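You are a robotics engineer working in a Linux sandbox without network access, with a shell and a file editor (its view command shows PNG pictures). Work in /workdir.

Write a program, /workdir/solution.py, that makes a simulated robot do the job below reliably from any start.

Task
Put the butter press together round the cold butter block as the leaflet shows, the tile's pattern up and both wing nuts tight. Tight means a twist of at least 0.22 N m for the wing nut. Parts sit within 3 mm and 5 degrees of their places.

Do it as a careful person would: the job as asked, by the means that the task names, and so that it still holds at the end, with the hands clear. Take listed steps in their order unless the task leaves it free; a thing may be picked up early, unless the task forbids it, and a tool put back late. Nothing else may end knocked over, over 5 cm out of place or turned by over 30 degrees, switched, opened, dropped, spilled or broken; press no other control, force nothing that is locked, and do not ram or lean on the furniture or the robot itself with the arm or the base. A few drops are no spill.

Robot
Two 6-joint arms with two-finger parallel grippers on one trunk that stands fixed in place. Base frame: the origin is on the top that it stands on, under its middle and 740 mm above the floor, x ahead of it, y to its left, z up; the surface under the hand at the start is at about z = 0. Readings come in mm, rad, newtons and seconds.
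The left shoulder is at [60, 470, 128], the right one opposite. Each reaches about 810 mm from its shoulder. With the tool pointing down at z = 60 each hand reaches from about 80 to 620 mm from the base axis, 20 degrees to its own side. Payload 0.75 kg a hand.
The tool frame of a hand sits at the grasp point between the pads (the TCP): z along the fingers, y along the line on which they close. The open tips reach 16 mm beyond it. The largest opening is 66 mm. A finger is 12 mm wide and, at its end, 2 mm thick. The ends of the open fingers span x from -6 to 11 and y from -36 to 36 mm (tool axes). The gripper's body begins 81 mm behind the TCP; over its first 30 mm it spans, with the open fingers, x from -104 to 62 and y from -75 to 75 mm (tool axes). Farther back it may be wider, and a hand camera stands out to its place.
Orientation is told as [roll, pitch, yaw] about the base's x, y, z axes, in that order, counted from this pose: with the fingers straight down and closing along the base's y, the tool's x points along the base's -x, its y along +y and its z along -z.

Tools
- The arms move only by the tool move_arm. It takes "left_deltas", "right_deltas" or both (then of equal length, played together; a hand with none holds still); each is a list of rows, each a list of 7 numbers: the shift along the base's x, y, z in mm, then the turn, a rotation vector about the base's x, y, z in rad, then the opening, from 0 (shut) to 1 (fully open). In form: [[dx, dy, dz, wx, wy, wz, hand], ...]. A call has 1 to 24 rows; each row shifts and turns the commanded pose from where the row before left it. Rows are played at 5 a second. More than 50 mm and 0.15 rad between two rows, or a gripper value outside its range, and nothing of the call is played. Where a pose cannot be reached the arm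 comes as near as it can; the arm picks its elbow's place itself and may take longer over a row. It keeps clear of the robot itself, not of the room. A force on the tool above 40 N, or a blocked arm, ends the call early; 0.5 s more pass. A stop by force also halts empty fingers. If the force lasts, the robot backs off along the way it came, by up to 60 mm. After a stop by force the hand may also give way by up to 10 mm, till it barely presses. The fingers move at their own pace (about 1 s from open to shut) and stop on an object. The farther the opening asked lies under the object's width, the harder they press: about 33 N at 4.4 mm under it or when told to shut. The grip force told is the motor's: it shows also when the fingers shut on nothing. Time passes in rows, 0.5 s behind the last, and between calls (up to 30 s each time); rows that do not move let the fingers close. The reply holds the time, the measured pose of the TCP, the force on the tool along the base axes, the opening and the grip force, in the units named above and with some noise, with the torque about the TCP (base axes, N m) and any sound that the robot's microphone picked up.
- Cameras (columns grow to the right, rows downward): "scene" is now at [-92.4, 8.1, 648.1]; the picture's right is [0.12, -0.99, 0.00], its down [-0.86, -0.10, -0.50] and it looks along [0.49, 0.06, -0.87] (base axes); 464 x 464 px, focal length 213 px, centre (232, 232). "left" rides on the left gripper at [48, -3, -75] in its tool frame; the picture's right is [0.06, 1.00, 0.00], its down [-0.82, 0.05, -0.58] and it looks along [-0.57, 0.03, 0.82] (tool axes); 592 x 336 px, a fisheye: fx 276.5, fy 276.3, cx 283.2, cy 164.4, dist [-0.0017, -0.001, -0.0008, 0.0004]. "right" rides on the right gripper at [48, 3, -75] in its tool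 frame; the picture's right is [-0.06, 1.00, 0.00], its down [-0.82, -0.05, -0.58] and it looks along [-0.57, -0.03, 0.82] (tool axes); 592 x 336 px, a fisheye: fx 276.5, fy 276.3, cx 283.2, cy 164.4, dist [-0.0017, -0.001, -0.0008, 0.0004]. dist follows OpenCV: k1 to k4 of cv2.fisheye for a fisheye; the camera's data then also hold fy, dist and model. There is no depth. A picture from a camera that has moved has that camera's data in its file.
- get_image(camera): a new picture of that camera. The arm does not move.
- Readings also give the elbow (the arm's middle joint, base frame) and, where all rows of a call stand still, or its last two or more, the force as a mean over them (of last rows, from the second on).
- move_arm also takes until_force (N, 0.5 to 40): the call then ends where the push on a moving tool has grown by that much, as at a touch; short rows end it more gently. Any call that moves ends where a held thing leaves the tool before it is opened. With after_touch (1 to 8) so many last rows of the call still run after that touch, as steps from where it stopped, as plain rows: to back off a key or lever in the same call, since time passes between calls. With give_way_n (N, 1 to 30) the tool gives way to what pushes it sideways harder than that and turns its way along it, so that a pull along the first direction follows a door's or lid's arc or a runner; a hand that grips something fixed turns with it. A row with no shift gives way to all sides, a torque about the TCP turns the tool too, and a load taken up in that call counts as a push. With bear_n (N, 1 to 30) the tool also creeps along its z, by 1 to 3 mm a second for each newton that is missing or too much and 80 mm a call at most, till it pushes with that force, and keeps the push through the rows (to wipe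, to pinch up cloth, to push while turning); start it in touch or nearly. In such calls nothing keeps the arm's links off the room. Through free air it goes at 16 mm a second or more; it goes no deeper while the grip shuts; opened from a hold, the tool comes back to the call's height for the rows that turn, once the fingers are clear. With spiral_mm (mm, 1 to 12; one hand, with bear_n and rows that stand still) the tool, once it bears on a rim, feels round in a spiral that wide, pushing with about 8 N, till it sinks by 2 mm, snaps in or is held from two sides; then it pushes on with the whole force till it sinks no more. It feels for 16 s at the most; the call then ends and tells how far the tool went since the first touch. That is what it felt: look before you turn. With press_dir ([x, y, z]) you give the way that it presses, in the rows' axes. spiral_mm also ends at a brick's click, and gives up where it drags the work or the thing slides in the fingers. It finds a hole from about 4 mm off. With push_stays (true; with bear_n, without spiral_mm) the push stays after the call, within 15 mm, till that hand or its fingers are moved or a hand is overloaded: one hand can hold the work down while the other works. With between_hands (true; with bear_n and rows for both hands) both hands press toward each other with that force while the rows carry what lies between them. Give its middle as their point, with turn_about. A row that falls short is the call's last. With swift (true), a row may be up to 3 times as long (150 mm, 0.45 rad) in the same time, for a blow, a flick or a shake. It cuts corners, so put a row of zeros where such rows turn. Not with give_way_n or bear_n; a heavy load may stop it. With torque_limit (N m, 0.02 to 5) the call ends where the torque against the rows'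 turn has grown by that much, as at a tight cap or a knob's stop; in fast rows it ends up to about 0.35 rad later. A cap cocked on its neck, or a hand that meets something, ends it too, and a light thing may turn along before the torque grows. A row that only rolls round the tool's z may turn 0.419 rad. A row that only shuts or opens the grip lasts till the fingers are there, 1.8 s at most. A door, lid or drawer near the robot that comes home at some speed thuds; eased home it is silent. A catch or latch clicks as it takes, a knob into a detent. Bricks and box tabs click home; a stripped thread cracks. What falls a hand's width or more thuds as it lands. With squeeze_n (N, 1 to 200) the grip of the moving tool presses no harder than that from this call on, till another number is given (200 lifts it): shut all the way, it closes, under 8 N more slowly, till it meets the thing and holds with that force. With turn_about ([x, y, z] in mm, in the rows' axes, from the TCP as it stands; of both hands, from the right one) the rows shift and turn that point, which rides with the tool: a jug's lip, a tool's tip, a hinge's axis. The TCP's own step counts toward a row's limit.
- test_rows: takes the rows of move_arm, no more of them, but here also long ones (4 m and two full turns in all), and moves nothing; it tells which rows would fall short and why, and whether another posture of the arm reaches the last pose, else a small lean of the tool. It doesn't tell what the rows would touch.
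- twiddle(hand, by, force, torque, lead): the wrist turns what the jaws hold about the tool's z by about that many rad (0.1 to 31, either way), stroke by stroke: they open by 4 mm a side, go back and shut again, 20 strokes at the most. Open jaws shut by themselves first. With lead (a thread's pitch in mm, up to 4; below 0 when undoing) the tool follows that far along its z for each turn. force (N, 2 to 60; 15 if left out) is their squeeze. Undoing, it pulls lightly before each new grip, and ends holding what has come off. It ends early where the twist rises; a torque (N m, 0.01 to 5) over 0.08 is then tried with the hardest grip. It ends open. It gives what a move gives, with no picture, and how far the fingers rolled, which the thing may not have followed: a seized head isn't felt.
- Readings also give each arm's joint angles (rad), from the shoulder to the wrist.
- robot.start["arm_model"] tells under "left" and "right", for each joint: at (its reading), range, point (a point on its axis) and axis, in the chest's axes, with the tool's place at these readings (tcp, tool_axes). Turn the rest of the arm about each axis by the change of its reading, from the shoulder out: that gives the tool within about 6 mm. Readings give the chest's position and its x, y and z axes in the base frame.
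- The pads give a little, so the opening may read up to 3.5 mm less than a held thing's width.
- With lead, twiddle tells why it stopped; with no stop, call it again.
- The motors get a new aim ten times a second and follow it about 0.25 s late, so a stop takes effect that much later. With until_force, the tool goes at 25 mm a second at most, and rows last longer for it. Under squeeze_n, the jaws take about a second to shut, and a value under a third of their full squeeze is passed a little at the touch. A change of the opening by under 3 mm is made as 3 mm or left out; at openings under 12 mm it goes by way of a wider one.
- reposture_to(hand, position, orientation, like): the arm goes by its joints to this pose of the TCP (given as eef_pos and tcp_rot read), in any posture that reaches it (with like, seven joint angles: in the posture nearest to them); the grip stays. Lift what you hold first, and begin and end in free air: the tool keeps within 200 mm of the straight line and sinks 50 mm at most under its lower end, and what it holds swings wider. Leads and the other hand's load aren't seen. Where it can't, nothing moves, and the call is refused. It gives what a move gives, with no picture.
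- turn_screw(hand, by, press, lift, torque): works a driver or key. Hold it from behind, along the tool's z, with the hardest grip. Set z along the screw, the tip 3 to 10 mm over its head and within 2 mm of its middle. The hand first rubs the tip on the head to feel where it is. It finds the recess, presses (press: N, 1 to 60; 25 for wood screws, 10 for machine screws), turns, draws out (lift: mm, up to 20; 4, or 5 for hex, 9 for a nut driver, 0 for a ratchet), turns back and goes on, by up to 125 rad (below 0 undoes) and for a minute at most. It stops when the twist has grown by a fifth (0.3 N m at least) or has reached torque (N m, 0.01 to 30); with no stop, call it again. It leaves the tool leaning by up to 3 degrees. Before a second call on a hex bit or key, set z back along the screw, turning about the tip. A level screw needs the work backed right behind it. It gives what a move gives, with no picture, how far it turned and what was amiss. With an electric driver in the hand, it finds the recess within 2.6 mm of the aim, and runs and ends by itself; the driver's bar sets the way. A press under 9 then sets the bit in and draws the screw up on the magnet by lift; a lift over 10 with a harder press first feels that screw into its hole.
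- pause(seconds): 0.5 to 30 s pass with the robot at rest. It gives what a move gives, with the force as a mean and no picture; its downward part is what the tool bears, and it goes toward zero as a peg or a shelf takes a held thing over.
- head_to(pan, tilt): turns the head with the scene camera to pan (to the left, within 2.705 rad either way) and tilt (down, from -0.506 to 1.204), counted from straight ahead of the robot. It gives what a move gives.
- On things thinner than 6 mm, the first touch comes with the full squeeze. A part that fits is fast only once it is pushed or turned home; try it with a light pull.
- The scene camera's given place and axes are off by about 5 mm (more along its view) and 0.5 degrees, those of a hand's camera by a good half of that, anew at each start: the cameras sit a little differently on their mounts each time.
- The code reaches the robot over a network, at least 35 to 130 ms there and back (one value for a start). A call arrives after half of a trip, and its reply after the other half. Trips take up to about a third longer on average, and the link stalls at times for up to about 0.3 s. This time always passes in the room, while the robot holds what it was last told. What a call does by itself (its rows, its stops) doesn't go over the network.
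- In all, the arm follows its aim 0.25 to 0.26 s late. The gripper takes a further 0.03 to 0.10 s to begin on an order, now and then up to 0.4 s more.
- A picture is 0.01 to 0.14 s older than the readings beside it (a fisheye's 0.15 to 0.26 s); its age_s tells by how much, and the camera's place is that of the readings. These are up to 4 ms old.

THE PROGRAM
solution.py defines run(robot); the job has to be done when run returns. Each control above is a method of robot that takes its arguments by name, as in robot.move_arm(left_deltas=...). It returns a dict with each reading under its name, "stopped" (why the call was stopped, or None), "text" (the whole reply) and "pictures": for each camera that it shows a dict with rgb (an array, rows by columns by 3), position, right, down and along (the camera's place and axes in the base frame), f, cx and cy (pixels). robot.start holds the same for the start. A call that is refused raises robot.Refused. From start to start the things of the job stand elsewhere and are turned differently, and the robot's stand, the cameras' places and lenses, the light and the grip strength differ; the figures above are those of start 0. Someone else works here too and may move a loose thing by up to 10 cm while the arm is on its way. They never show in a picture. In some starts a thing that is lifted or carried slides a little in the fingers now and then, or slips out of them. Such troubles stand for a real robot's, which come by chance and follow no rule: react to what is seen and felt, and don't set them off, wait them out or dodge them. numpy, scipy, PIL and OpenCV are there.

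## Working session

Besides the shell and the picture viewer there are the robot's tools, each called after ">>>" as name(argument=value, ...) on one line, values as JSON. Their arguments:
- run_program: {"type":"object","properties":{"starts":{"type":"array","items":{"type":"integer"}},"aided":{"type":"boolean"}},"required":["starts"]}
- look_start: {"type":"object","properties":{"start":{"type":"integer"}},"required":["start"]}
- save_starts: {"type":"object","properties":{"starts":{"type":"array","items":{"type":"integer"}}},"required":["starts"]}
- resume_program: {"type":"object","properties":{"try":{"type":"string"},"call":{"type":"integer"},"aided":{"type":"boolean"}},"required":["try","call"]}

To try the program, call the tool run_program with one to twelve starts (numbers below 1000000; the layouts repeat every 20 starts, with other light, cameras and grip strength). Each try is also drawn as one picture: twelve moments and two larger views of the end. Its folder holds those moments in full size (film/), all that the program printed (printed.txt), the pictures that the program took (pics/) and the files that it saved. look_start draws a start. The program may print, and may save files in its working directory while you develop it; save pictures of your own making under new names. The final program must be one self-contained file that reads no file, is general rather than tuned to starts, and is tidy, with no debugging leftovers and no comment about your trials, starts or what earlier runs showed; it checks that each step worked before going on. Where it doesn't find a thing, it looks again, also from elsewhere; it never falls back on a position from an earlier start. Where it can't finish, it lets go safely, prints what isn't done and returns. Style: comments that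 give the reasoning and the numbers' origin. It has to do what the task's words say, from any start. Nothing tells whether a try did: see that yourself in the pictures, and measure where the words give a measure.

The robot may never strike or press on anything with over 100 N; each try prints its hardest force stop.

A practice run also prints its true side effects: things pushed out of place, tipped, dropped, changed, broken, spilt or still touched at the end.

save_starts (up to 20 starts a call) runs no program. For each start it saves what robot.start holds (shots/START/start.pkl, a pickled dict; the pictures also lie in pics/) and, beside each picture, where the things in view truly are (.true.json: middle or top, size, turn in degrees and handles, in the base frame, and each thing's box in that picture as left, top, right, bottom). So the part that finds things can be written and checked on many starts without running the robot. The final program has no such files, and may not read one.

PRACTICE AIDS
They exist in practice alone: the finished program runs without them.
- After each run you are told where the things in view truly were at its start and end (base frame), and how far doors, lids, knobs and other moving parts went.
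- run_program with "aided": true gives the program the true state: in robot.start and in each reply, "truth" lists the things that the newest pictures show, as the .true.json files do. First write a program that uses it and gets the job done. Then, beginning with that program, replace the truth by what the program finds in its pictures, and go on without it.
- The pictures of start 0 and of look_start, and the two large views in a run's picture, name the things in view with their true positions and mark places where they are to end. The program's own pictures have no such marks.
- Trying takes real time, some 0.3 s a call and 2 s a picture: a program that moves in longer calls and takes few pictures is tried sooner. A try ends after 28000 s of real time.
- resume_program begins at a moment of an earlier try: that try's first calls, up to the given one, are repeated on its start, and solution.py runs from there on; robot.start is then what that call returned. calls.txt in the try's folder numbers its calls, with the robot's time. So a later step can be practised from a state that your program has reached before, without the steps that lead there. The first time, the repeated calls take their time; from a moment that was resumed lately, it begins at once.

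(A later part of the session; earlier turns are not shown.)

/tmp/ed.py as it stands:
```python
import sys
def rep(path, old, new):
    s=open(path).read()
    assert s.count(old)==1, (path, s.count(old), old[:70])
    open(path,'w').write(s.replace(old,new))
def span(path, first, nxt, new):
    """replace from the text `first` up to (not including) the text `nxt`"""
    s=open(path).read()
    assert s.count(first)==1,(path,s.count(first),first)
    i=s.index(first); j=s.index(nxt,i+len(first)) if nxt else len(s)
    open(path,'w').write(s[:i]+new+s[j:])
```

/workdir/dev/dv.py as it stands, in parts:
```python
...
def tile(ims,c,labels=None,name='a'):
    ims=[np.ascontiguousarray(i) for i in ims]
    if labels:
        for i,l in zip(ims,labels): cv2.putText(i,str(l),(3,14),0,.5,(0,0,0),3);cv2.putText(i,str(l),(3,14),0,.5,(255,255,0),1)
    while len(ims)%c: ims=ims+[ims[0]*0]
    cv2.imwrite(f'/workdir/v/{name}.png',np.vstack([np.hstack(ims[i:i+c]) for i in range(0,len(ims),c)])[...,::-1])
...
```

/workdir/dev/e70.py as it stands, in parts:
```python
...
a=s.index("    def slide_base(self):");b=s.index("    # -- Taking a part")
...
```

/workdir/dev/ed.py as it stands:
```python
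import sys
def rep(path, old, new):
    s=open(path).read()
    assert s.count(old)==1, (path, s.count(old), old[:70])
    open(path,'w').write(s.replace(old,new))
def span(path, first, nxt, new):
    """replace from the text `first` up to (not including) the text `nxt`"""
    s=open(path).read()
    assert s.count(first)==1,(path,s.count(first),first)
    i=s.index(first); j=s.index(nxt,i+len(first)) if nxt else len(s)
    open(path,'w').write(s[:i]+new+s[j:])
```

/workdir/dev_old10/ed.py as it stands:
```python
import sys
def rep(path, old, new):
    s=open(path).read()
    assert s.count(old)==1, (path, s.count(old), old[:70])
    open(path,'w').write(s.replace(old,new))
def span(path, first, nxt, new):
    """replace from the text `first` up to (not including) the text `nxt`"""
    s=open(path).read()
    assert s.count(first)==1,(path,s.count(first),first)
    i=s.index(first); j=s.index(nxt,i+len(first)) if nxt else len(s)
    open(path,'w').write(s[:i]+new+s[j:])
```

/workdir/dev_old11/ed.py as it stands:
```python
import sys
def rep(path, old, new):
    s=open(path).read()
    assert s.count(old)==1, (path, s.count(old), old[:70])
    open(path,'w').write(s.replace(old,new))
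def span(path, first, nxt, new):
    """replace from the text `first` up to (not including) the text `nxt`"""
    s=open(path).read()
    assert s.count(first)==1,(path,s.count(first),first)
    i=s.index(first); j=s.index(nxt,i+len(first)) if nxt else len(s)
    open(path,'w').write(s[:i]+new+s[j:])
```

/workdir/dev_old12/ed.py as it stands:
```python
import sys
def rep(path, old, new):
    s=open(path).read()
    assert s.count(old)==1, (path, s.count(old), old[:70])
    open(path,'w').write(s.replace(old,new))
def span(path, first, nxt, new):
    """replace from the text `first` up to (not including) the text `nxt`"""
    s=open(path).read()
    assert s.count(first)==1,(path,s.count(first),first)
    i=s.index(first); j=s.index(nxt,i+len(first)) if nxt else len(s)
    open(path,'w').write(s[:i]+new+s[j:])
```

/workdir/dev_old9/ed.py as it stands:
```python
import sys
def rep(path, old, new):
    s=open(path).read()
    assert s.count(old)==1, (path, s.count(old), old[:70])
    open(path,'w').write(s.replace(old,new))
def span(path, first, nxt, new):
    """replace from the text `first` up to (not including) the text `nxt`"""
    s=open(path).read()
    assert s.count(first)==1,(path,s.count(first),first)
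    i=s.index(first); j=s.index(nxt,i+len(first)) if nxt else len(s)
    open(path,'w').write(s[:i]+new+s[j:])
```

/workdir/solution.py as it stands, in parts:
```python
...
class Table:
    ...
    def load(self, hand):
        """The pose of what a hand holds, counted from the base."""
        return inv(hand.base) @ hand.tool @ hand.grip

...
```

>>> run_program(starts=[224,225,226,227,228,229,230,231,232,233,234,235], aided=false)

```text
start 224: the program ran to its end; ended at 2054 s after 1060 calls; force stops 0; side effects: none; picture: runs/059_start224/film.png
truly, at the start (base frame, mm): butter press base middle [305.0, 109.0, 68.0], turned 167.0 degrees; pattern tile middle [182.0, -279.0, 14.0], turned -155.0 degrees; cold butter block middle [213.0, -187.0, 23.0], turned -171.0 degrees; long side board middle [247.0, 432.0, 40.0], turned -104.0 degrees; short end board middle [375.0, 433.0, 36.0], turned -104.0 degrees; spacer collar middle [455.0, -85.0, 11.0], turned -21.0 degrees; long side board middle [304.0, 418.0, 40.0], turned -104.0 degrees; short end board middle [356.0, 308.0, 36.0], turned -104.0 degrees; spacer collar middle [449.0, -359.0, 11.0], turned -93.0 degrees; red peg middle [457.0, 445.0, 39.0], turned 76.0 degrees; red peg middle [448.0, 410.0, 39.0], turned 76.0 degrees; red peg middle [439.0, 376.0, 39.0], turned 76.0 degrees; red peg middle [431.0, 341.0, 39.0], turned 76.0 degrees; plunger bar middle [370.0, -222.0, 23.0], turned -90.0 degrees; wing nut middle [523.0, -237.0, 9.0], turned 3.0 degrees; wing nut middle [474.0, -307.0, 17.0], turned 127.0 degrees
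truly, at the end (base frame, mm): butter press base middle [207.0, 17.0, 68.0], turned 160.0 degrees; long side board middle [195.0, -15.0, 54.0], turned 160.0 degrees; short end board middle [154.0, 37.0, 58.0], turned 70.0 degrees; spacer collar middle [301.0, -16.0, 111.0], turned -18.0 degrees; long side board middle [219.0, 49.0, 54.0], turned 160.0 degrees; short end board middle [260.0, -2.0, 58.0], turned -110.0 degrees; spacer collar middle [113.0, 51.0, 111.0], turned 73.0 degrees; red peg middle [249.0, 53.0, 43.0], turned 149.0 degrees; red peg middle [196.0, 72.0, 43.0], turned -166.0 degrees; red peg middle [165.0, -18.0, 43.0], turned 36.0 degrees; red peg middle [217.0, -37.0, 43.0], turned -30.0 degrees; plunger bar middle [206.0, 17.0, 90.0], turned -20.0 degrees; wing nut middle [301.0, -17.0, 130.0], turned -68.0 degrees; wing nut middle [113.0, 51.0, 130.0], turned -69.0 degrees; green parts board middle [336.0, 379.0, 12.0], turned -104.0 degrees; vinegar cruet middle [275.0, -690.0, 46.0], turned 90.0 degrees
Trouble: stopped in row 4 (right hand): the held thing left the tool; the commanded pose is now the measured one.
The butter press is together, and both wing nuts are tight.

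start 225: the program ran to its end; ended at 2052 s after 1060 calls; force stops 0; side effects: none; picture: runs/059_start225/film.png
truly, at the start (base frame, mm): butter press base middle [344.0, 126.0, 68.0], turned -176.0 degrees; pattern tile middle [215.0, -348.0, 16.0], turned 159.0 degrees; cold butter block middle [172.0, -161.0, 17.0], turned -103.0 degrees; long side board middle [260.0, 392.0, 40.0], turned -89.0 degrees; short end board middle [383.0, 427.0, 36.0], turned -89.0 degrees; spacer collar middle [474.0, -283.0, 14.0], turned 135.0 degrees; long side board middle [318.0, 393.0, 40.0], turned -89.0 degrees; short end board middle [398.0, 301.0, 36.0], turned -89.0 degrees; spacer collar middle [488.0, -86.0, 11.0], turned -111.0 degrees; red peg middle [459.0, 460.0, 39.0], turned 91.0 degrees; red peg middle [459.0, 424.0, 39.0], turned 91.0 degrees; red peg middle [460.0, 388.0, 39.0], turned 91.0 degrees; red peg middle [461.0, 352.0, 39.0], turned 91.0 degrees; plunger bar middle [345.0, -307.0, 23.0], turned -85.0 degrees; wing nut middle [290.0, -138.0, 17.0], turned 69.0 degrees; wing nut middle [504.0, -357.0, 9.0], turned 150.0 degrees
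truly, at the end (base frame, mm): butter press base middle [215.0, 18.0, 68.0], turned 162.0 degrees; long side board middle [205.0, -14.0, 54.0], turned -18.0 degrees; short end board middle [162.0, 35.0, 58.0], turned 72.0 degrees; long side board middle [225.0, 50.0, 54.0], turned -18.0 degrees; short end board middle [268.0, 1.0, 58.0], turned -108.0 degrees; spacer collar middle [310.0, -12.0, 111.0], turned 143.0 degrees; red peg middle [174.0, -19.0, 43.0], turned -52.0 degrees; red peg middle [227.0, -36.0, 43.0], turned -50.0 degrees; red peg middle [203.0, 72.0, 43.0], turned -140.0 degrees; red peg middle [256.0, 55.0, 43.0], turned 173.0 degrees; plunger bar middle [215.0, 17.0, 90.0], turned -18.0 degrees; wing nut middle [119.0, 48.0, 130.0], turned 91.0 degrees; wing nut middle [310.0, -12.0, 130.0], turned 57.0 degrees; green parts board middle [357.0, 365.0, 12.0], turned -88.0 degrees; vinegar cruet middle [275.0, -690.0, 46.0], turned 90.0 degrees; salt shaker middle [195.0, -690.0, 31.0], turned 90.0 degrees
The butter press is together, and both wing nuts are tight.

start 226: the program ran to its end; ended at 1813 s after 937 calls; force stops 0; side effects: none; picture: runs/059_start226/film.png
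truly, at the start (base frame, mm): butter press base middle [321.0, -48.0, 68.0], turned 171.0 degrees; pattern tile middle [243.0, -345.0, 18.0], turned -26.0 degrees; cold butter block middle [259.0, -212.0, 25.0], turned 84.0 degrees; long side board middle [252.0, 317.0, 40.0], turned -97.0 degrees; short end board middle [379.0, 333.0, 36.0], turned -97.0 degrees; spacer collar middle [470.0, -188.0, 14.0], turned 10.0 degrees; long side board middle [310.0, 310.0, 40.0], turned -97.0 degrees; short end board middle [375.0, 207.0, 36.0], turned -97.0 degrees; spacer collar middle [496.0, -343.0, 10.0], turned -25.0 degrees; red peg middle [459.0, 355.0, 39.0], turned 83.0 degrees; red peg middle [454.0, 319.0, 39.0], turned 83.0 degrees; red peg middle [450.0, 284.0, 39.0], turned 83.0 degrees; red peg middle [445.0, 248.0, 39.0], turned 83.0 degrees; plunger bar middle [347.0, -306.0, 23.0], turned -91.0 degrees; wing nut middle [395.0, -331.0, 17.0], turned 92.0 degrees; wing nut middle [408.0, -226.0, 17.0], turned -72.0 degrees
truly, at the end (base frame, mm): butter press base middle [213.0, 17.0, 68.0], turned 165.0 degrees; long side board middle [205.0, -16.0, 54.0], turned -15.0 degrees; short end board middle [160.0, 31.0, 58.0], turned 75.0 degrees; spacer collar middle [309.0, -10.0, 111.0], turned 71.0 degrees; long side board middle [223.0, 50.0, 54.0], turned -15.0 degrees; short end board middle [268.0, 2.0, 58.0], turned -106.0 degrees; spacer collar middle [117.0, 43.0, 112.0], turned 52.0 degrees; red peg middle [174.0, -22.0, 43.0], turned -51.0 degrees; red peg middle [227.0, -37.0, 43.0], turned 41.0 degrees; red peg middle [199.0, 70.0, 43.0], turned -140.0 degrees; red peg middle [252.0, 55.0, 43.0], turned 169.0 degrees; plunger bar middle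 [214.0, 16.0, 90.0], turned 165.0 degrees; wing nut middle [117.0, 43.0, 130.0], turned 19.0 degrees; wing nut middle [310.0, -10.0, 130.0], turned 117.0 degrees; green parts board middle [346.0, -306.0, 4.0], turned -91.0 degrees; green parts board middle [345.0, 276.0, 12.0], turned -97.0 degrees
The butter press is together, and both wing nuts are tight.

start 227: the program ran to its end; ended at 2060 s after 1015 calls; force stops 0; side effects: none; picture: runs/059_start227/film.png
truly, at the start (base frame, mm): butter press base middle [337.0, 67.0, 68.0], turned 4.0 degrees; pattern tile middle [243.0, -259.0, 18.0], turned 15.0 degrees; cold butter block middle [198.0, -152.0, 22.0], turned -180.0 degrees; long side board middle [237.0, 330.0, 40.0], turned -85.0 degrees; short end board middle [358.0, 373.0, 36.0], turned -85.0 degrees; spacer collar middle [391.0, -303.0, 14.0], turned 156.0 degrees; long side board middle [295.0, 335.0, 40.0], turned -85.0 degrees; short end board middle [380.0, 248.0, 36.0], turned -85.0 degrees; spacer collar middle [497.0, -209.0, 14.0], turned 2.0 degrees; red peg middle [431.0, 411.0, 39.0], turned 95.0 degrees; red peg middle [434.0, 375.0, 39.0], turned 95.0 degrees; red peg middle [437.0, 339.0, 39.0], turned 95.0 degrees; red peg middle [440.0, 303.0, 39.0], turned 95.0 degrees; plunger bar middle [348.0, -236.0, 23.0], turned -104.0 degrees; wing nut middle [460.0, -294.0, 17.0], turned 49.0 degrees; wing nut middle [406.0, -261.0, 17.0], turned -1.0 degrees
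truly, at the end (base frame, mm): butter press base middle [213.0, 19.0, 68.0], turned -16.0 degrees; long side board middle [204.0, -14.0, 54.0], turned -16.0 degrees; short end board middle [159.0, 34.0, 58.0], turned 74.0 degrees; spacer collar middle [117.0, 46.0, 112.0], turned -177.0 degrees; long side board middle [222.0, 51.0, 54.0], turned -16.0 degrees; short end board middle [267.0, 3.0, 58.0], turned -106.0 degrees; spacer collar middle [309.0, -8.0, 111.0], turned 36.0 degrees; red peg middle [172.0, -20.0, 43.0], turned 41.0 degrees; red peg middle [227.0, -35.0, 43.0], turned 43.0 degrees; red peg middle [198.0, 72.0, 43.0], turned -116.0 degrees; red peg middle [252.0, 57.0, 43.0], turned -168.0 degrees; plunger bar middle [213.0, 18.0, 90.0], turned -16.0 degrees; wing nut middle [309.0, -9.0, 130.0], turned -128.0 degrees; wing nut middle [116.0, 46.0, 130.0], turned 156.0 degrees; green parts board middle [338.0, 309.0, 12.0], turned -85.0 degrees; green parts board middle [348.0, -236.0, 4.0], turned -104.0 degrees
Trouble: the collar is not where it was.
The butter press is together, and both wing nuts are tight.

start 228: the program ran to its end; ended at 1981 s after 1001 calls; force stops 0; side effects: none; picture: runs/059_start228/film.png
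truly, at the start (base frame, mm): butter press base middle [381.0, 30.0, 68.0], turned -7.0 degrees; pattern tile middle [190.0, -334.0, 16.0], turned -143.0 degrees; cold butter block middle [270.0, -151.0, 25.0], turned -92.0 degrees; long side board middle [233.0, 405.0, 40.0], turned -91.0 degrees; short end board middle [358.0, 434.0, 36.0], turned -91.0 degrees; spacer collar middle [497.0, -336.0, 12.0], turned -12.0 degrees; long side board middle [291.0, 403.0, 40.0], turned -91.0 degrees; short end board middle [367.0, 307.0, 36.0], turned -91.0 degrees; spacer collar middle [340.0, -105.0, 14.0], turned -95.0 degrees; red peg middle [435.0, 464.0, 39.0], turned 89.0 degrees; red peg middle [434.0, 428.0, 39.0], turned 89.0 degrees; red peg middle [433.0, 392.0, 39.0], turned 89.0 degrees; red peg middle [432.0, 356.0, 39.0], turned 89.0 degrees; plunger bar middle [367.0, -294.0, 23.0], turned -99.0 degrees; wing nut middle [448.0, -166.0, 17.0], turned 44.0 degrees; wing nut middle [427.0, -351.0, 17.0], turned 81.0 degrees
truly, at the end (base frame, mm): butter press base middle [211.0, 26.0, 68.0], turned -17.0 degrees; long side board middle [202.0, -7.0, 54.0], turned -17.0 degrees; short end board middle [158.0, 42.0, 58.0], turned -107.0 degrees; spacer collar middle [307.0, -3.0, 111.0], turned 70.0 degrees; long side board middle [222.0, 58.0, 54.0], turned -17.0 degrees; short end board middle [265.0, 9.0, 58.0], turned -108.0 degrees; spacer collar middle [116.0, 55.0, 112.0], turned -34.0 degrees; red peg middle [171.0, -12.0, 43.0], turned -74.0 degrees; red peg middle [224.0, -29.0, 43.0], turned -66.0 degrees; red peg middle [198.0, 80.0, 43.0], turned -141.0 degrees; red peg middle [251.0, 63.0, 43.0], turned 174.0 degrees; plunger bar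 middle [212.0, 25.0, 91.0], turned -17.0 degrees; wing nut middle [307.0, -4.0, 130.0], turned -5.0 degrees; wing nut middle [115.0, 55.0, 130.0], turned -8.0 degrees; green parts board middle [330.0, 373.0, 12.0], turned -91.0 degrees; vinegar cruet middle [275.0, -690.0, 46.0], turned 90.0 degrees
Trouble: the collar is not where it was.
Trouble: the collar is not where it was.
The butter press is together, and both wing nuts are tight.

start 229: the program ran to its end; ended at 2515 s after 1211 calls; force stops 0; side effects: none; picture: runs/059_start229/film.png
truly, at the start (base frame, mm): butter press base middle [328.0, -8.0, 68.0], turned -45.0 degrees; pattern tile middle [238.0, -441.0, 18.0], turned -69.0 degrees; cold butter block middle [207.0, -218.0, 22.0], turned 115.0 degrees; long side board middle [263.0, 351.0, 40.0], turned -92.0 degrees; short end board middle [388.0, 378.0, 36.0], turned -92.0 degrees; spacer collar middle [459.0, -205.0, 14.0], turned 126.0 degrees; long side board middle [321.0, 349.0, 40.0], turned -92.0 degrees; short end board middle [396.0, 252.0, 36.0], turned -92.0 degrees; red peg middle [465.0, 407.0, 39.0], turned 88.0 degrees; red peg middle [464.0, 371.0, 39.0], turned 88.0 degrees; red peg middle [463.0, 335.0, 39.0], turned 88.0 degrees; red peg middle [461.0, 299.0, 39.0], turned 88.0 degrees; plunger bar middle [365.0, -284.0, 23.0], turned -103.0 degrees; wing nut middle [445.0, -442.0, 17.0], turned -65.0 degrees; green parts board middle [362.0, 317.0, 12.0], turned -92.0 degrees; butter press leaflet middle [645.0, -45.0, 133.0], turned -89.0 degrees
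truly, at the end (base frame, mm): butter press base middle [222.0, 10.0, 68.0], turned -18.0 degrees; long side board middle [211.0, -22.0, 54.0], turned -18.0 degrees; short end board middle [169.0, 28.0, 58.0], turned 71.0 degrees; spacer collar middle [317.0, -20.0, 111.0], turned 162.0 degrees; long side board middle [233.0, 43.0, 54.0], turned -18.0 degrees; short end board middle [275.0, -7.0, 58.0], turned -109.0 degrees; spacer collar middle [127.0, 42.0, 111.0], turned 130.0 degrees; red peg middle [180.0, -26.0, 43.0], turned 36.0 degrees; red peg middle [233.0, -43.0, 43.0], turned 38.0 degrees; red peg middle [210.0, 64.0, 43.0], turned -143.0 degrees; red peg middle [263.0, 47.0, 43.0], turned -165.0 degrees; plunger bar middle [223.0, 10.0, 90.0], turned 162.0 degrees; wing nut middle [127.0, 42.0, 130.0], turned -105.0 degrees; wing nut middle [317.0, -21.0, 130.0], turned -151.0 degrees; green parts board middle [360.0, 318.0, 12.0], turned -92.0 degrees; green parts board middle [370.0, -322.0, 4.0], turned -90.0 degrees
Trouble: stopped in row 4 (left hand): the held thing left the tool; the commanded pose is now the measured one.
Trouble: stopped in row 11 (left hand): the held thing left the tool; the commanded pose is now the measured one.
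Trouble: the fingers did not close on the wing nut.
Trouble: the wing nut is not where it was.
Trouble: the wing nut is not where it was.
The butter press is together, and both wing nuts are tight.

start 230: the program ran to its end; ended at 2553 s after 1224 calls; force stops 0; side effects: none; picture: runs/059_start230/film.png
truly, at the start (base frame, mm): butter press base middle [293.0, -37.0, 68.0], turned -156.0 degrees; pattern tile middle [258.0, -445.0, 18.0], turned 98.0 degrees; cold butter block middle [115.0, -253.0, 17.0], turned -96.0 degrees; long side board middle [241.0, 300.0, 40.0], turned -76.0 degrees; short end board middle [354.0, 361.0, 36.0], turned -76.0 degrees; spacer collar middle [463.0, -246.0, 11.0], turned -7.0 degrees; long side board middle [297.0, 314.0, 40.0], turned -76.0 degrees; short end board middle [396.0, 242.0, 36.0], turned -76.0 degrees; spacer collar middle [407.0, -216.0, 14.0], turned -142.0 degrees; red peg middle [420.0, 410.0, 39.0], turned 104.0 degrees; red peg middle [429.0, 375.0, 39.0], turned 104.0 degrees; red peg middle [437.0, 340.0, 39.0], turned 104.0 degrees; red peg middle [446.0, 305.0, 39.0], turned 104.0 degrees; plunger bar middle [327.0, -325.0, 23.0], turned -79.0 degrees; wing nut middle [427.0, -342.0, 21.0], turned -169.0 degrees; wing nut middle [420.0, -432.0, 17.0], turned -159.0 degrees
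truly, at the end (base frame, mm): butter press base middle [221.0, 21.0, 68.0], turned 163.0 degrees; long side board middle [212.0, -11.0, 54.0], turned -17.0 degrees; short end board middle [168.0, 37.0, 58.0], turned 73.0 degrees; spacer collar middle [317.0, -7.0, 111.0], turned -132.0 degrees; long side board middle [231.0, 54.0, 54.0], turned 163.0 degrees; short end board middle [275.0, 5.0, 58.0], turned 73.0 degrees; red peg middle [181.0, -17.0, 43.0], turned 39.0 degrees; red peg middle [234.0, -32.0, 43.0], turned 40.0 degrees; red peg middle [208.0, 75.0, 43.0], turned -140.0 degrees; red peg middle [262.0, 59.0, 43.0], turned -163.0 degrees; plunger bar middle [221.0, 21.0, 90.0], turned 163.0 degrees; wing nut middle [317.0, -7.0, 130.0], turned -47.0 degrees; wing nut middle [125.0, 50.0, 130.0], turned 13.0 degrees; green parts board middle [327.0, -325.0, 4.0], turned -79.0 degrees; green parts board middle [345.0, 296.0, 12.0], turned -76.0 degrees; vinegar cruet middle [275.0, -790.0, 46.0], turned 90.0 degrees
Trouble: stopped in row 7 (right hand): the held thing left the tool; the commanded pose is now the measured one.
Trouble: stopped in row 1 (right hand): the held thing left the tool; the commanded pose is now the measured one.
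Trouble: stopped in row 6 (left hand): the held thing left the tool; the commanded pose is now the measured one.
Trouble: stopped in row 7 (left hand): the held thing left the tool; the commanded pose is now the measured one.
Trouble: the end board is not where it was.
Trouble: the end board is not where it was.
The butter press is together, and both wing nuts are tight.

start 231: the program ran to its end; ended at 1975 s after 1028 calls; force stops 0; side effects: none; picture: runs/059_start231/film.png
truly, at the start (base frame, mm): butter press base middle [311.0, -72.0, 68.0], turned 178.0 degrees; pattern tile middle [259.0, -422.0, 18.0], turned -101.0 degrees; cold butter block middle [228.0, -234.0, 25.0], turned 130.0 degrees; long side board middle [256.0, 346.0, 40.0], turned -97.0 degrees; short end board middle [383.0, 362.0, 36.0], turned -97.0 degrees; spacer collar middle [449.0, -220.0, 14.0], turned 94.0 degrees; long side board middle [314.0, 339.0, 40.0], turned -97.0 degrees; short end board middle [380.0, 236.0, 36.0], turned -97.0 degrees; spacer collar middle [462.0, -355.0, 14.0], turned 36.0 degrees; red peg middle [463.0, 385.0, 39.0], turned 83.0 degrees; red peg middle [458.0, 349.0, 39.0], turned 83.0 degrees; red peg middle [454.0, 313.0, 39.0], turned 83.0 degrees; red peg middle [449.0, 278.0, 39.0], turned 83.0 degrees; plunger bar middle [360.0, -316.0, 23.0], turned -86.0 degrees; wing nut middle [494.0, -433.0, 17.0], turned 29.0 degrees; wing nut middle [516.0, -262.0, 9.0], turned -96.0 degrees
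truly, at the end (base frame, mm): butter press base middle [212.0, 16.0, 68.0], turned 163.0 degrees; long side board middle [203.0, -16.0, 54.0], turned -17.0 degrees; short end board middle [159.0, 33.0, 58.0], turned 73.0 degrees; spacer collar middle [308.0, -13.0, 111.0], turned 135.0 degrees; long side board middle [222.0, 49.0, 54.0], turned -17.0 degrees; short end board middle [266.0, 0.0, 58.0], turned -107.0 degrees; spacer collar middle [116.0, 46.0, 111.0], turned 84.0 degrees; red peg middle [172.0, -21.0, 43.0], turned 39.0 degrees; red peg middle [224.0, -38.0, 43.0], turned 40.0 degrees; red peg middle [200.0, 70.0, 43.0], turned -141.0 degrees; red peg middle [253.0, 53.0, 43.0], turned -164.0 degrees; plunger bar middle [212.0, 16.0, 90.0], turned -17.0 degrees; wing nut middle [116.0, 45.0, 130.0], turned -152.0 degrees; wing nut middle [308.0, -13.0, 130.0], turned -24.0 degrees; green parts board middle [350.0, 304.0, 12.0], turned -97.0 degrees; green parts board middle [360.0, -316.0, 4.0], turned -86.0 degrees
The butter press is together, and both wing nuts are tight.

start 232: the program ran to its end; ended at 2085 s after 1069 calls; force stops 0; side effects: none; picture: runs/059_start232/film.png
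truly, at the start (base frame, mm): butter press base middle [349.0, 4.0, 68.0], turned -155.0 degrees; pattern tile middle [248.0, -373.0, 18.0], turned -18.0 degrees; cold butter block middle [244.0, -201.0, 25.0], turned 162.0 degrees; long side board middle [256.0, 328.0, 40.0], turned -91.0 degrees; short end board middle [380.0, 358.0, 36.0], turned -91.0 degrees; spacer collar middle [437.0, -185.0, 11.0], turned 102.0 degrees; long side board middle [314.0, 327.0, 40.0], turned -91.0 degrees; short end board middle [390.0, 232.0, 36.0], turned -91.0 degrees; spacer collar middle [457.0, -257.0, 14.0], turned -166.0 degrees; red peg middle [457.0, 388.0, 39.0], turned 89.0 degrees; red peg middle [456.0, 352.0, 39.0], turned 89.0 degrees; red peg middle [456.0, 316.0, 39.0], turned 89.0 degrees; red peg middle [455.0, 280.0, 39.0], turned 89.0 degrees; plunger bar middle [370.0, -322.0, 23.0], turned -90.0 degrees; green parts board middle [355.0, 296.0, 12.0], turned -91.0 degrees; butter press leaflet middle [631.0, -84.0, 133.0], turned -89.0 degrees
truly, at the end (base frame, mm): butter press base middle [233.0, 11.0, 68.0], turned 162.0 degrees; long side board middle [223.0, -21.0, 54.0], turned -18.0 degrees; short end board middle [180.0, 29.0, 58.0], turned 72.0 degrees; spacer collar middle [328.0, -19.0, 111.0], turned 69.0 degrees; long side board middle [244.0, 44.0, 54.0], turned -18.0 degrees; short end board middle [286.0, -6.0, 58.0], turned -109.0 degrees; red peg middle [192.0, -25.0, 43.0], turned 39.0 degrees; red peg middle [245.0, -43.0, 43.0], turned 40.0 degrees; red peg middle [220.0, 65.0, 43.0], turned -141.0 degrees; red peg middle [274.0, 48.0, 43.0], turned -164.0 degrees; plunger bar middle [234.0, 10.0, 90.0], turned 162.0 degrees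; wing nut middle [138.0, 42.0, 130.0], turned -28.0 degrees; wing nut middle [328.0, -19.0, 130.0], turned -29.0 degrees; green parts board middle [354.0, 297.0, 12.0], turned -91.0 degrees; green parts board middle [370.0, -322.0, 4.0], turned -90.0 degrees; vinegar cruet middle [275.0, -790.0, 46.0], turned 90.0 degrees
Trouble: the collar is not where it was.
Trouble: the wing nut has turned in the fingers.
The butter press is together, and both wing nuts are tight.

start 233: the program ran to its end; ended at 2064 s after 1043 calls; force stops 0; side effects: none; picture: runs/059_start233/film.png
truly, at the start (base frame, mm): butter press base middle [365.0, -72.0, 68.0], turned -133.0 degrees; pattern tile middle [249.0, -485.0, 18.0], turned -21.0 degrees; cold butter block middle [115.0, -309.0, 17.0], turned 150.0 degrees; long side board middle [241.0, 289.0, 40.0], turned -96.0 degrees; short end board middle [367.0, 308.0, 36.0], turned -96.0 degrees; spacer collar middle [444.0, -456.0, 14.0], turned 37.0 degrees; long side board middle [298.0, 283.0, 40.0], turned -96.0 degrees; short end board middle [366.0, 181.0, 36.0], turned -96.0 degrees; red peg middle [446.0, 332.0, 39.0], turned 84.0 degrees; red peg middle [442.0, 296.0, 39.0], turned 84.0 degrees; red peg middle [439.0, 260.0, 39.0], turned 84.0 degrees; red peg middle [435.0, 224.0, 39.0], turned 84.0 degrees; plunger bar middle [338.0, -383.0, 23.0], turned -79.0 degrees; wing nut middle [498.0, -347.0, 9.0], turned -84.0 degrees; wing nut middle [428.0, -377.0, 17.0], turned 33.0 degrees; green parts board middle [337.0, 248.0, 12.0], turned -96.0 degrees
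truly, at the end (base frame, mm): butter press base middle [230.0, 19.0, 68.0], turned 163.0 degrees; long side board middle [221.0, -14.0, 54.0], turned -17.0 degrees; short end board middle [177.0, 35.0, 58.0], turned -107.0 degrees; spacer collar middle [135.0, 48.0, 112.0], turned 114.0 degrees; long side board middle [240.0, 51.0, 54.0], turned -17.0 degrees; short end board middle [284.0, 2.0, 58.0], turned -107.0 degrees; spacer collar middle [326.0, -10.0, 111.0], turned 121.0 degrees; red peg middle [190.0, -19.0, 43.0], turned 39.0 degrees; red peg middle [243.0, -35.0, 43.0], turned 40.0 degrees; red peg middle [217.0, 73.0, 43.0], turned -140.0 degrees; red peg middle [270.0, 56.0, 43.0], turned -163.0 degrees; plunger bar middle [229.0, 18.0, 90.0], turned 163.0 degrees; wing nut middle [326.0, -10.0, 130.0], turned 152.0 degrees; wing nut middle [134.0, 48.0, 130.0], turned -6.0 degrees; green parts board middle [338.0, -383.0, 4.0], turned -79.0 degrees; green parts board middle [336.0, 249.0, 12.0], turned -96.0 degrees
The butter press is together, and both wing nuts are tight.

start 234: the program ran to its end; ended at 2167 s after 1181 calls; force stops 0; side effects: none; picture: runs/059_start234/film.png
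truly, at the start (base frame, mm): butter press base middle [324.0, 63.0, 68.0], turned -174.0 degrees; pattern tile middle [152.0, -296.0, 15.0], turned -148.0 degrees; cold butter block middle [134.0, -124.0, 17.0], turned -129.0 degrees; long side board middle [270.0, 442.0, 40.0], turned -97.0 degrees; short end board middle [397.0, 459.0, 36.0], turned -97.0 degrees; spacer collar middle [475.0, -288.0, 11.0], turned 149.0 degrees; long side board middle [328.0, 435.0, 40.0], turned -97.0 degrees; short end board middle [394.0, 332.0, 36.0], turned -97.0 degrees; spacer collar middle [303.0, -123.0, 14.0], turned -84.0 degrees; red peg middle [477.0, 481.0, 39.0], turned 83.0 degrees; red peg middle [472.0, 446.0, 39.0], turned 83.0 degrees; red peg middle [468.0, 410.0, 39.0], turned 83.0 degrees; red peg middle [464.0, 374.0, 39.0], turned 83.0 degrees; plunger bar middle [339.0, -295.0, 23.0], turned 74.0 degrees; wing nut middle [439.0, -211.0, 17.0], turned -119.0 degrees; wing nut middle [384.0, -136.0, 17.0], turned -98.0 degrees
truly, at the end (base frame, mm): butter press base middle [221.0, 18.0, 68.0], turned 161.0 degrees; long side board middle [211.0, -14.0, 54.0], turned -19.0 degrees; short end board middle [169.0, 36.0, 58.0], turned -109.0 degrees; spacer collar middle [316.0, -13.0, 111.0], turned -118.0 degrees; long side board middle [233.0, 51.0, 54.0], turned -19.0 degrees; short end board middle [275.0, 0.0, 58.0], turned -109.0 degrees; spacer collar middle [127.0, 50.0, 111.0], turned -4.0 degrees; red peg middle [263.0, 55.0, 43.0], turned 150.0 degrees; red peg middle [233.0, -36.0, 43.0], turned 38.0 degrees; red peg middle [180.0, -18.0, 43.0], turned 60.0 degrees; red peg middle [210.0, 72.0, 43.0], turned 173.0 degrees; plunger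 bar middle [222.0, 18.0, 90.0], turned 162.0 degrees; wing nut middle [127.0, 50.0, 130.0], turned 25.0 degrees; wing nut middle [316.0, -14.0, 130.0], turned 15.0 degrees; green parts board middle [364.0, 401.0, 12.0], turned -97.0 degrees; green parts board middle [331.0, -249.0, 4.0], turned -96.0 degrees
Trouble: stopped in row 7 (right hand): the held thing left the tool; the commanded pose is now the measured one.
The butter press is together, and both wing nuts are tight.

start 235: the program ran to its end; ended at 1896 s after 968 calls; force stops 0; side effects: none; picture: runs/059_start235/film.png
truly, at the start (base frame, mm): butter press base middle [342.0, -14.0, 68.0], turned -77.0 degrees; pattern tile middle [230.0, -436.0, 18.0], turned -49.0 degrees; cold butter block middle [181.0, -210.0, 21.0], turned -169.0 degrees; long side board middle [266.0, 317.0, 40.0], turned -86.0 degrees; short end board middle [387.0, 357.0, 36.0], turned -86.0 degrees; spacer collar middle [451.0, -190.0, 13.0], turned 97.0 degrees; long side board middle [323.0, 321.0, 40.0], turned -86.0 degrees; short end board middle [408.0, 233.0, 36.0], turned -86.0 degrees; spacer collar middle [491.0, -460.0, 11.0], turned 160.0 degrees; red peg middle [460.0, 395.0, 39.0], turned 94.0 degrees; red peg middle [463.0, 359.0, 39.0], turned 94.0 degrees; red peg middle [466.0, 323.0, 39.0], turned 94.0 degrees; red peg middle [468.0, 287.0, 39.0], turned 94.0 degrees; plunger bar middle [360.0, -320.0, 23.0], turned -92.0 degrees; wing nut middle [453.0, -359.0, 21.0], turned 178.0 degrees; wing nut middle [485.0, -305.0, 17.0], turned -8.0 degrees
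truly, at the end (base frame, mm): butter press base middle [212.0, 23.0, 68.0], turned -15.0 degrees; long side board middle [203.0, -10.0, 54.0], turned -15.0 degrees; short end board middle [158.0, 38.0, 58.0], turned -106.0 degrees; spacer collar middle [308.0, -3.0, 111.0], turned 81.0 degrees; long side board middle [221.0, 56.0, 54.0], turned -15.0 degrees; short end board middle [266.0, 8.0, 58.0], turned -106.0 degrees; red peg middle [173.0, -16.0, 43.0], turned 40.0 degrees; red peg middle [227.0, -30.0, 43.0], turned 41.0 degrees; red peg middle [197.0, 76.0, 43.0], turned -141.0 degrees; red peg middle [252.0, 62.0, 43.0], turned -159.0 degrees; plunger bar middle [213.0, 22.0, 90.0], turned 165.0 degrees; wing nut middle [116.0, 49.0, 130.0], turned -162.0 degrees; wing nut middle [309.0, -3.0, 130.0], turned 142.0 degrees; green parts board middle [360.0, -320.0, 4.0], turned -93.0 degrees; green parts board middle [366.0, 294.0, 12.0], turned -85.0 degrees; vinegar cruet middle [275.0, -790.0, 46.0], turned 90.0 degrees
Trouble: stopped in row 8 (right hand): the held thing left the tool; the commanded pose is now the measured one.
The butter press is together, and both wing nuts are tight.
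```

```bash
cd /workdir; cmp solution.py v/tidy_v4.py && cmp solution.py runs/059_start224/solution.py && echo same; cat > dev/t86.py <<'E'
"""hidden parts of the last tries: the tile in its seat, the butter in its box"""
from dv import *
import json,shutil
ims=[[],[]];names=[[],[]]
for s in range(224,236):
    P=[]
    for f in glob.glob(f'/workdir/runs/059_start{s}/pics/*.json'):
        n,c=os.path.basename(f)[:-5].split('_');d=json.load(open(f));P.append((int(n),c,np.array(d['position']),np.array(d['along']),f[:-5]+'.png'))
    P.sort(key=lambda p:p[0])
    top=[p for p in P if p[1]=='left' and p[0]>400 and 245<p[2][2]<280 and p[3][2]<-0.95 and np.hypot(p[2][0]-220,p[2][1]-18)<45][-1]
    # the observer's first look after the tile is in
    i=next(k for k,p in enumerate(P) if p[1]=='left' and p[0]>110 and p[2][2]<125 and p[2][1]>200 and p[2][0]<140)
    til=[p for p in P[:i] if p[1]=='right' and np.hypot(p[2][0]-220,p[2][1]-18)<130 and 140<p[2][2]<200][-1]
    for k,p in enumerate((til,top)):
        im=cv2.imread(p[4])[::-1,::-1,::-1][:,130:490];ims[k].append(np.ascontiguousarray(im));names[k].append(f'{s}:{p[0]}')
tile(ims[0],4,names[0]);shutil.copy('/workdir/v/a.png','/workdir/v/b.png');tile(ims[1],4,names[1])
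E
python3 dev/t86.py
```

```text
sameTraceback (most recent call last):
  File "/workdir/dev/t86.py", line 12, in <module>
    i=next(k for k,p in enumerate(P) if p[1]=='left' and p[0]>110 and p[2][2]<125 and p[2][1]>200 and p[2][0]<140)
StopIteration
```

View /workdir/v/b.png

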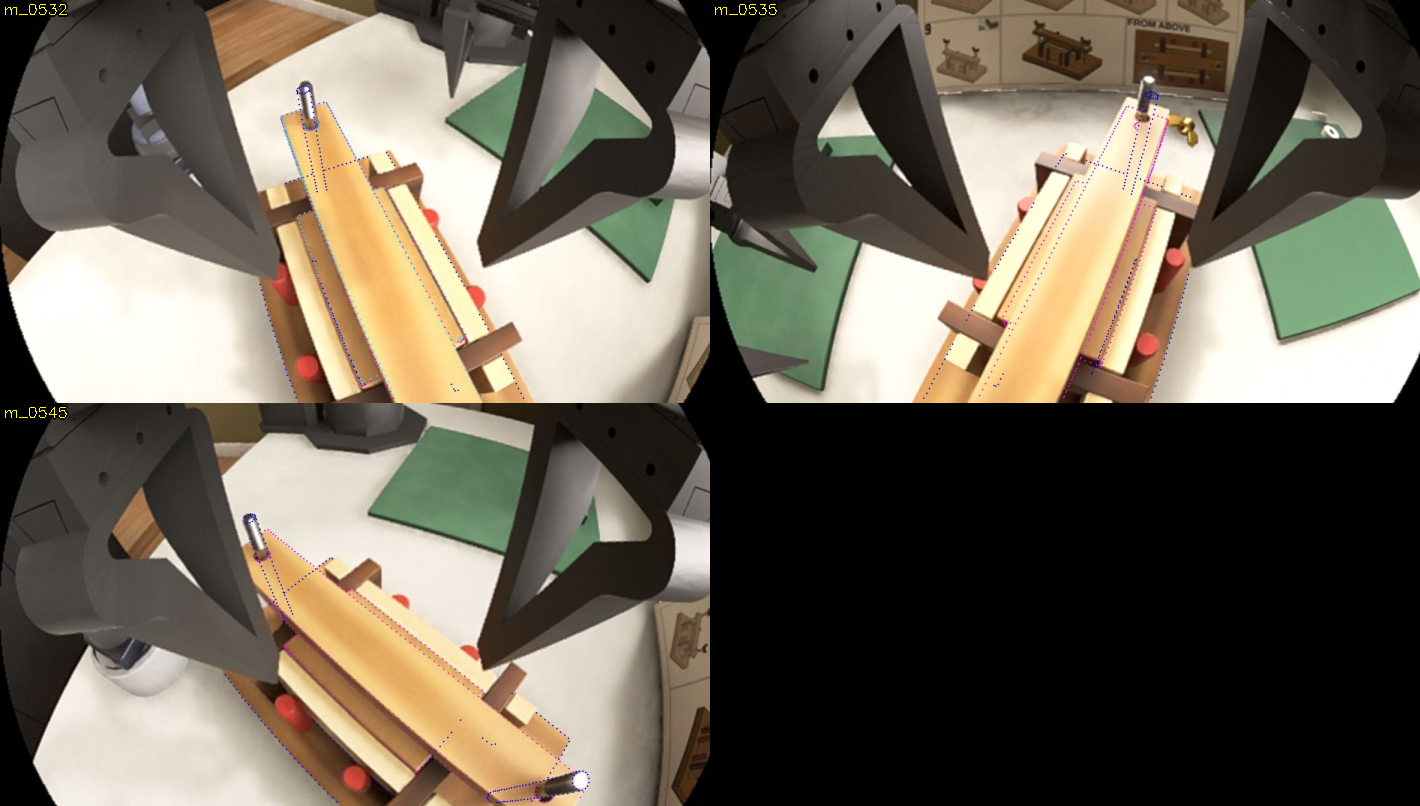

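View /workdir/v/a.png

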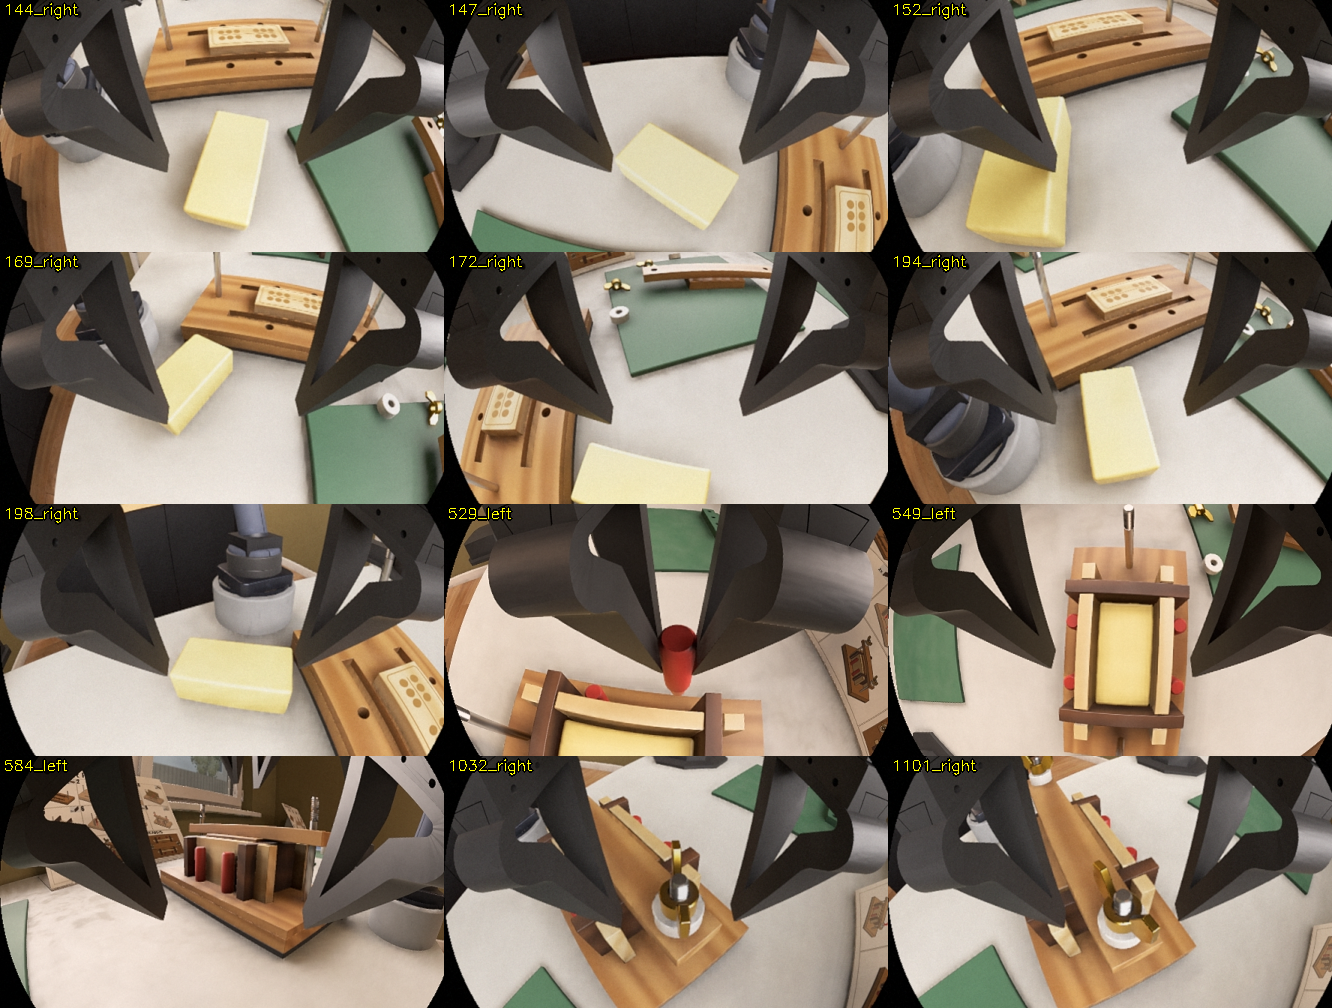

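```bash
cd /workdir; rm -f v/a.png v/b.png; python3 - <<'E'
import sys; sys.path.insert(0,'dev')
from ed import *
rep('dev/t86.py',"i=next(k for k,p in enumerate(P) if p[1]=='left' and p[0]>110 and p[2][2]<125 and p[2][1]>200 and p[2][0]<140)",
"i=next(k for k,p in enumerate(P) if p[1]=='left' and p[0]>80 and p[2][2]<135 and p[2][1]>170 and p[3][2]>-0.55)")
E
python3 dev/t86.py; ls v/a.png v/b.png
```

```text
Traceback (most recent call last):
  File "/workdir/dev/t86.py", line 10, in <module>
    top=[p for p in P if p[1]=='left' and p[0]>400 and 245<p[2][2]<280 and p[3][2]<-0.95 and np.hypot(p[2][0]-220,p[2][1]-18)<45][-1]
        ~~~~~~~~~~~~~~~~~~~~~~~~~~~~~~~~~~~~~~~~~~~~~~~~~~~~~~~~~~~~~~~~~~~~~~~~~~~~~~~~~~~~~~~~~~~~~~~~~~~~~~~~~~~~~~~~~~~~~~~~~^^^^
IndexError: list index out of range
ls: cannot access 'v/a.png': No such file or directory
ls: cannot access 'v/b.png': No such file or directory
```

```bash
cd /workdir && cmp solution.py v/tidy_v4.py && echo same && wc -l solution.py && cat dev/t86.py && cat dev/pp.py && ls -d */ && ls -d */059* | head -20
```

```text
same
2107 solution.py
"""hidden parts of the last tries: the tile in its seat, the butter in its box"""
from dv import *
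import json,shutil
ims=[[],[]];names=[[],[]]
for s in range(224,236):
    P=[]
    for f in glob.glob(f'/workdir/runs/059_start{s}/pics/*.json'):
        n,c=os.path.basename(f)[:-5].split('_');d=json.load(open(f));P.append((int(n),c,np.array(d['position']),np.array(d['along']),f[:-5]+'.png'))
    P.sort(key=lambda p:p[0])
    top=[p for p in P if p[1]=='left' and p[0]>400 and 245<p[2][2]<280 and p[3][2]<-0.95 and np.hypot(p[2][0]-220,p[2][1]-18)<45][-1]
    # the observer's first look after the tile is in
    i=next(k for k,p in enumerate(P) if p[1]=='left' and p[0]>80 and p[2][2]<135 and p[2][1]>170 and p[3][2]>-0.55)
    til=[p for p in P[:i] if p[1]=='right' and np.hypot(p[2][0]-220,p[2][1]-18)<130 and 140<p[2][2]<200][-1]
    for k,p in enumerate((til,top)):
        im=cv2.imread(p[4])[::-1,::-1,::-1][:,130:490];ims[k].append(np.ascontiguousarray(im));names[k].append(f'{s}:{p[0]}')
tile(ims[0],4,names[0]);shutil.copy('/workdir/v/a.png','/workdir/v/b.png');tile(ims[1],4,names[1])
"""python3 dev/pp.py run n,n,n cols scale: tiles a try's own pictures"""
from dv import *
fs=[glob.glob(f'/workdir/runs/{sys.argv[1]}/pics/{int(n):03d}_*.png')[0] for n in sys.argv[2].split(',')];s=float(sys.argv[4])
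tile([cv2.resize(cv2.imread(f)[::-1,::-1,::-1],None,fx=s,fy=s,interpolation=cv2.INTER_CUBIC) for f in fs],int(sys.argv[3]),[os.path.basename(f)[:-4] for f in fs])
dev/
dev_old1/
dev_old10/
dev_old11/
dev_old12/
dev_old2/
dev_old3/
dev_old4/
dev_old5/
dev_old6/
dev_old7/
dev_old8/
dev_old9/
pics/
runs/
shots/
start0/
v/
runs/059_start224
runs/059_start225
runs/059_start226
runs/059_start227
runs/059_start228
runs/059_start229
runs/059_start230
runs/059_start231
runs/059_start232
runs/059_start233
runs/059_start234
runs/059_start235
```

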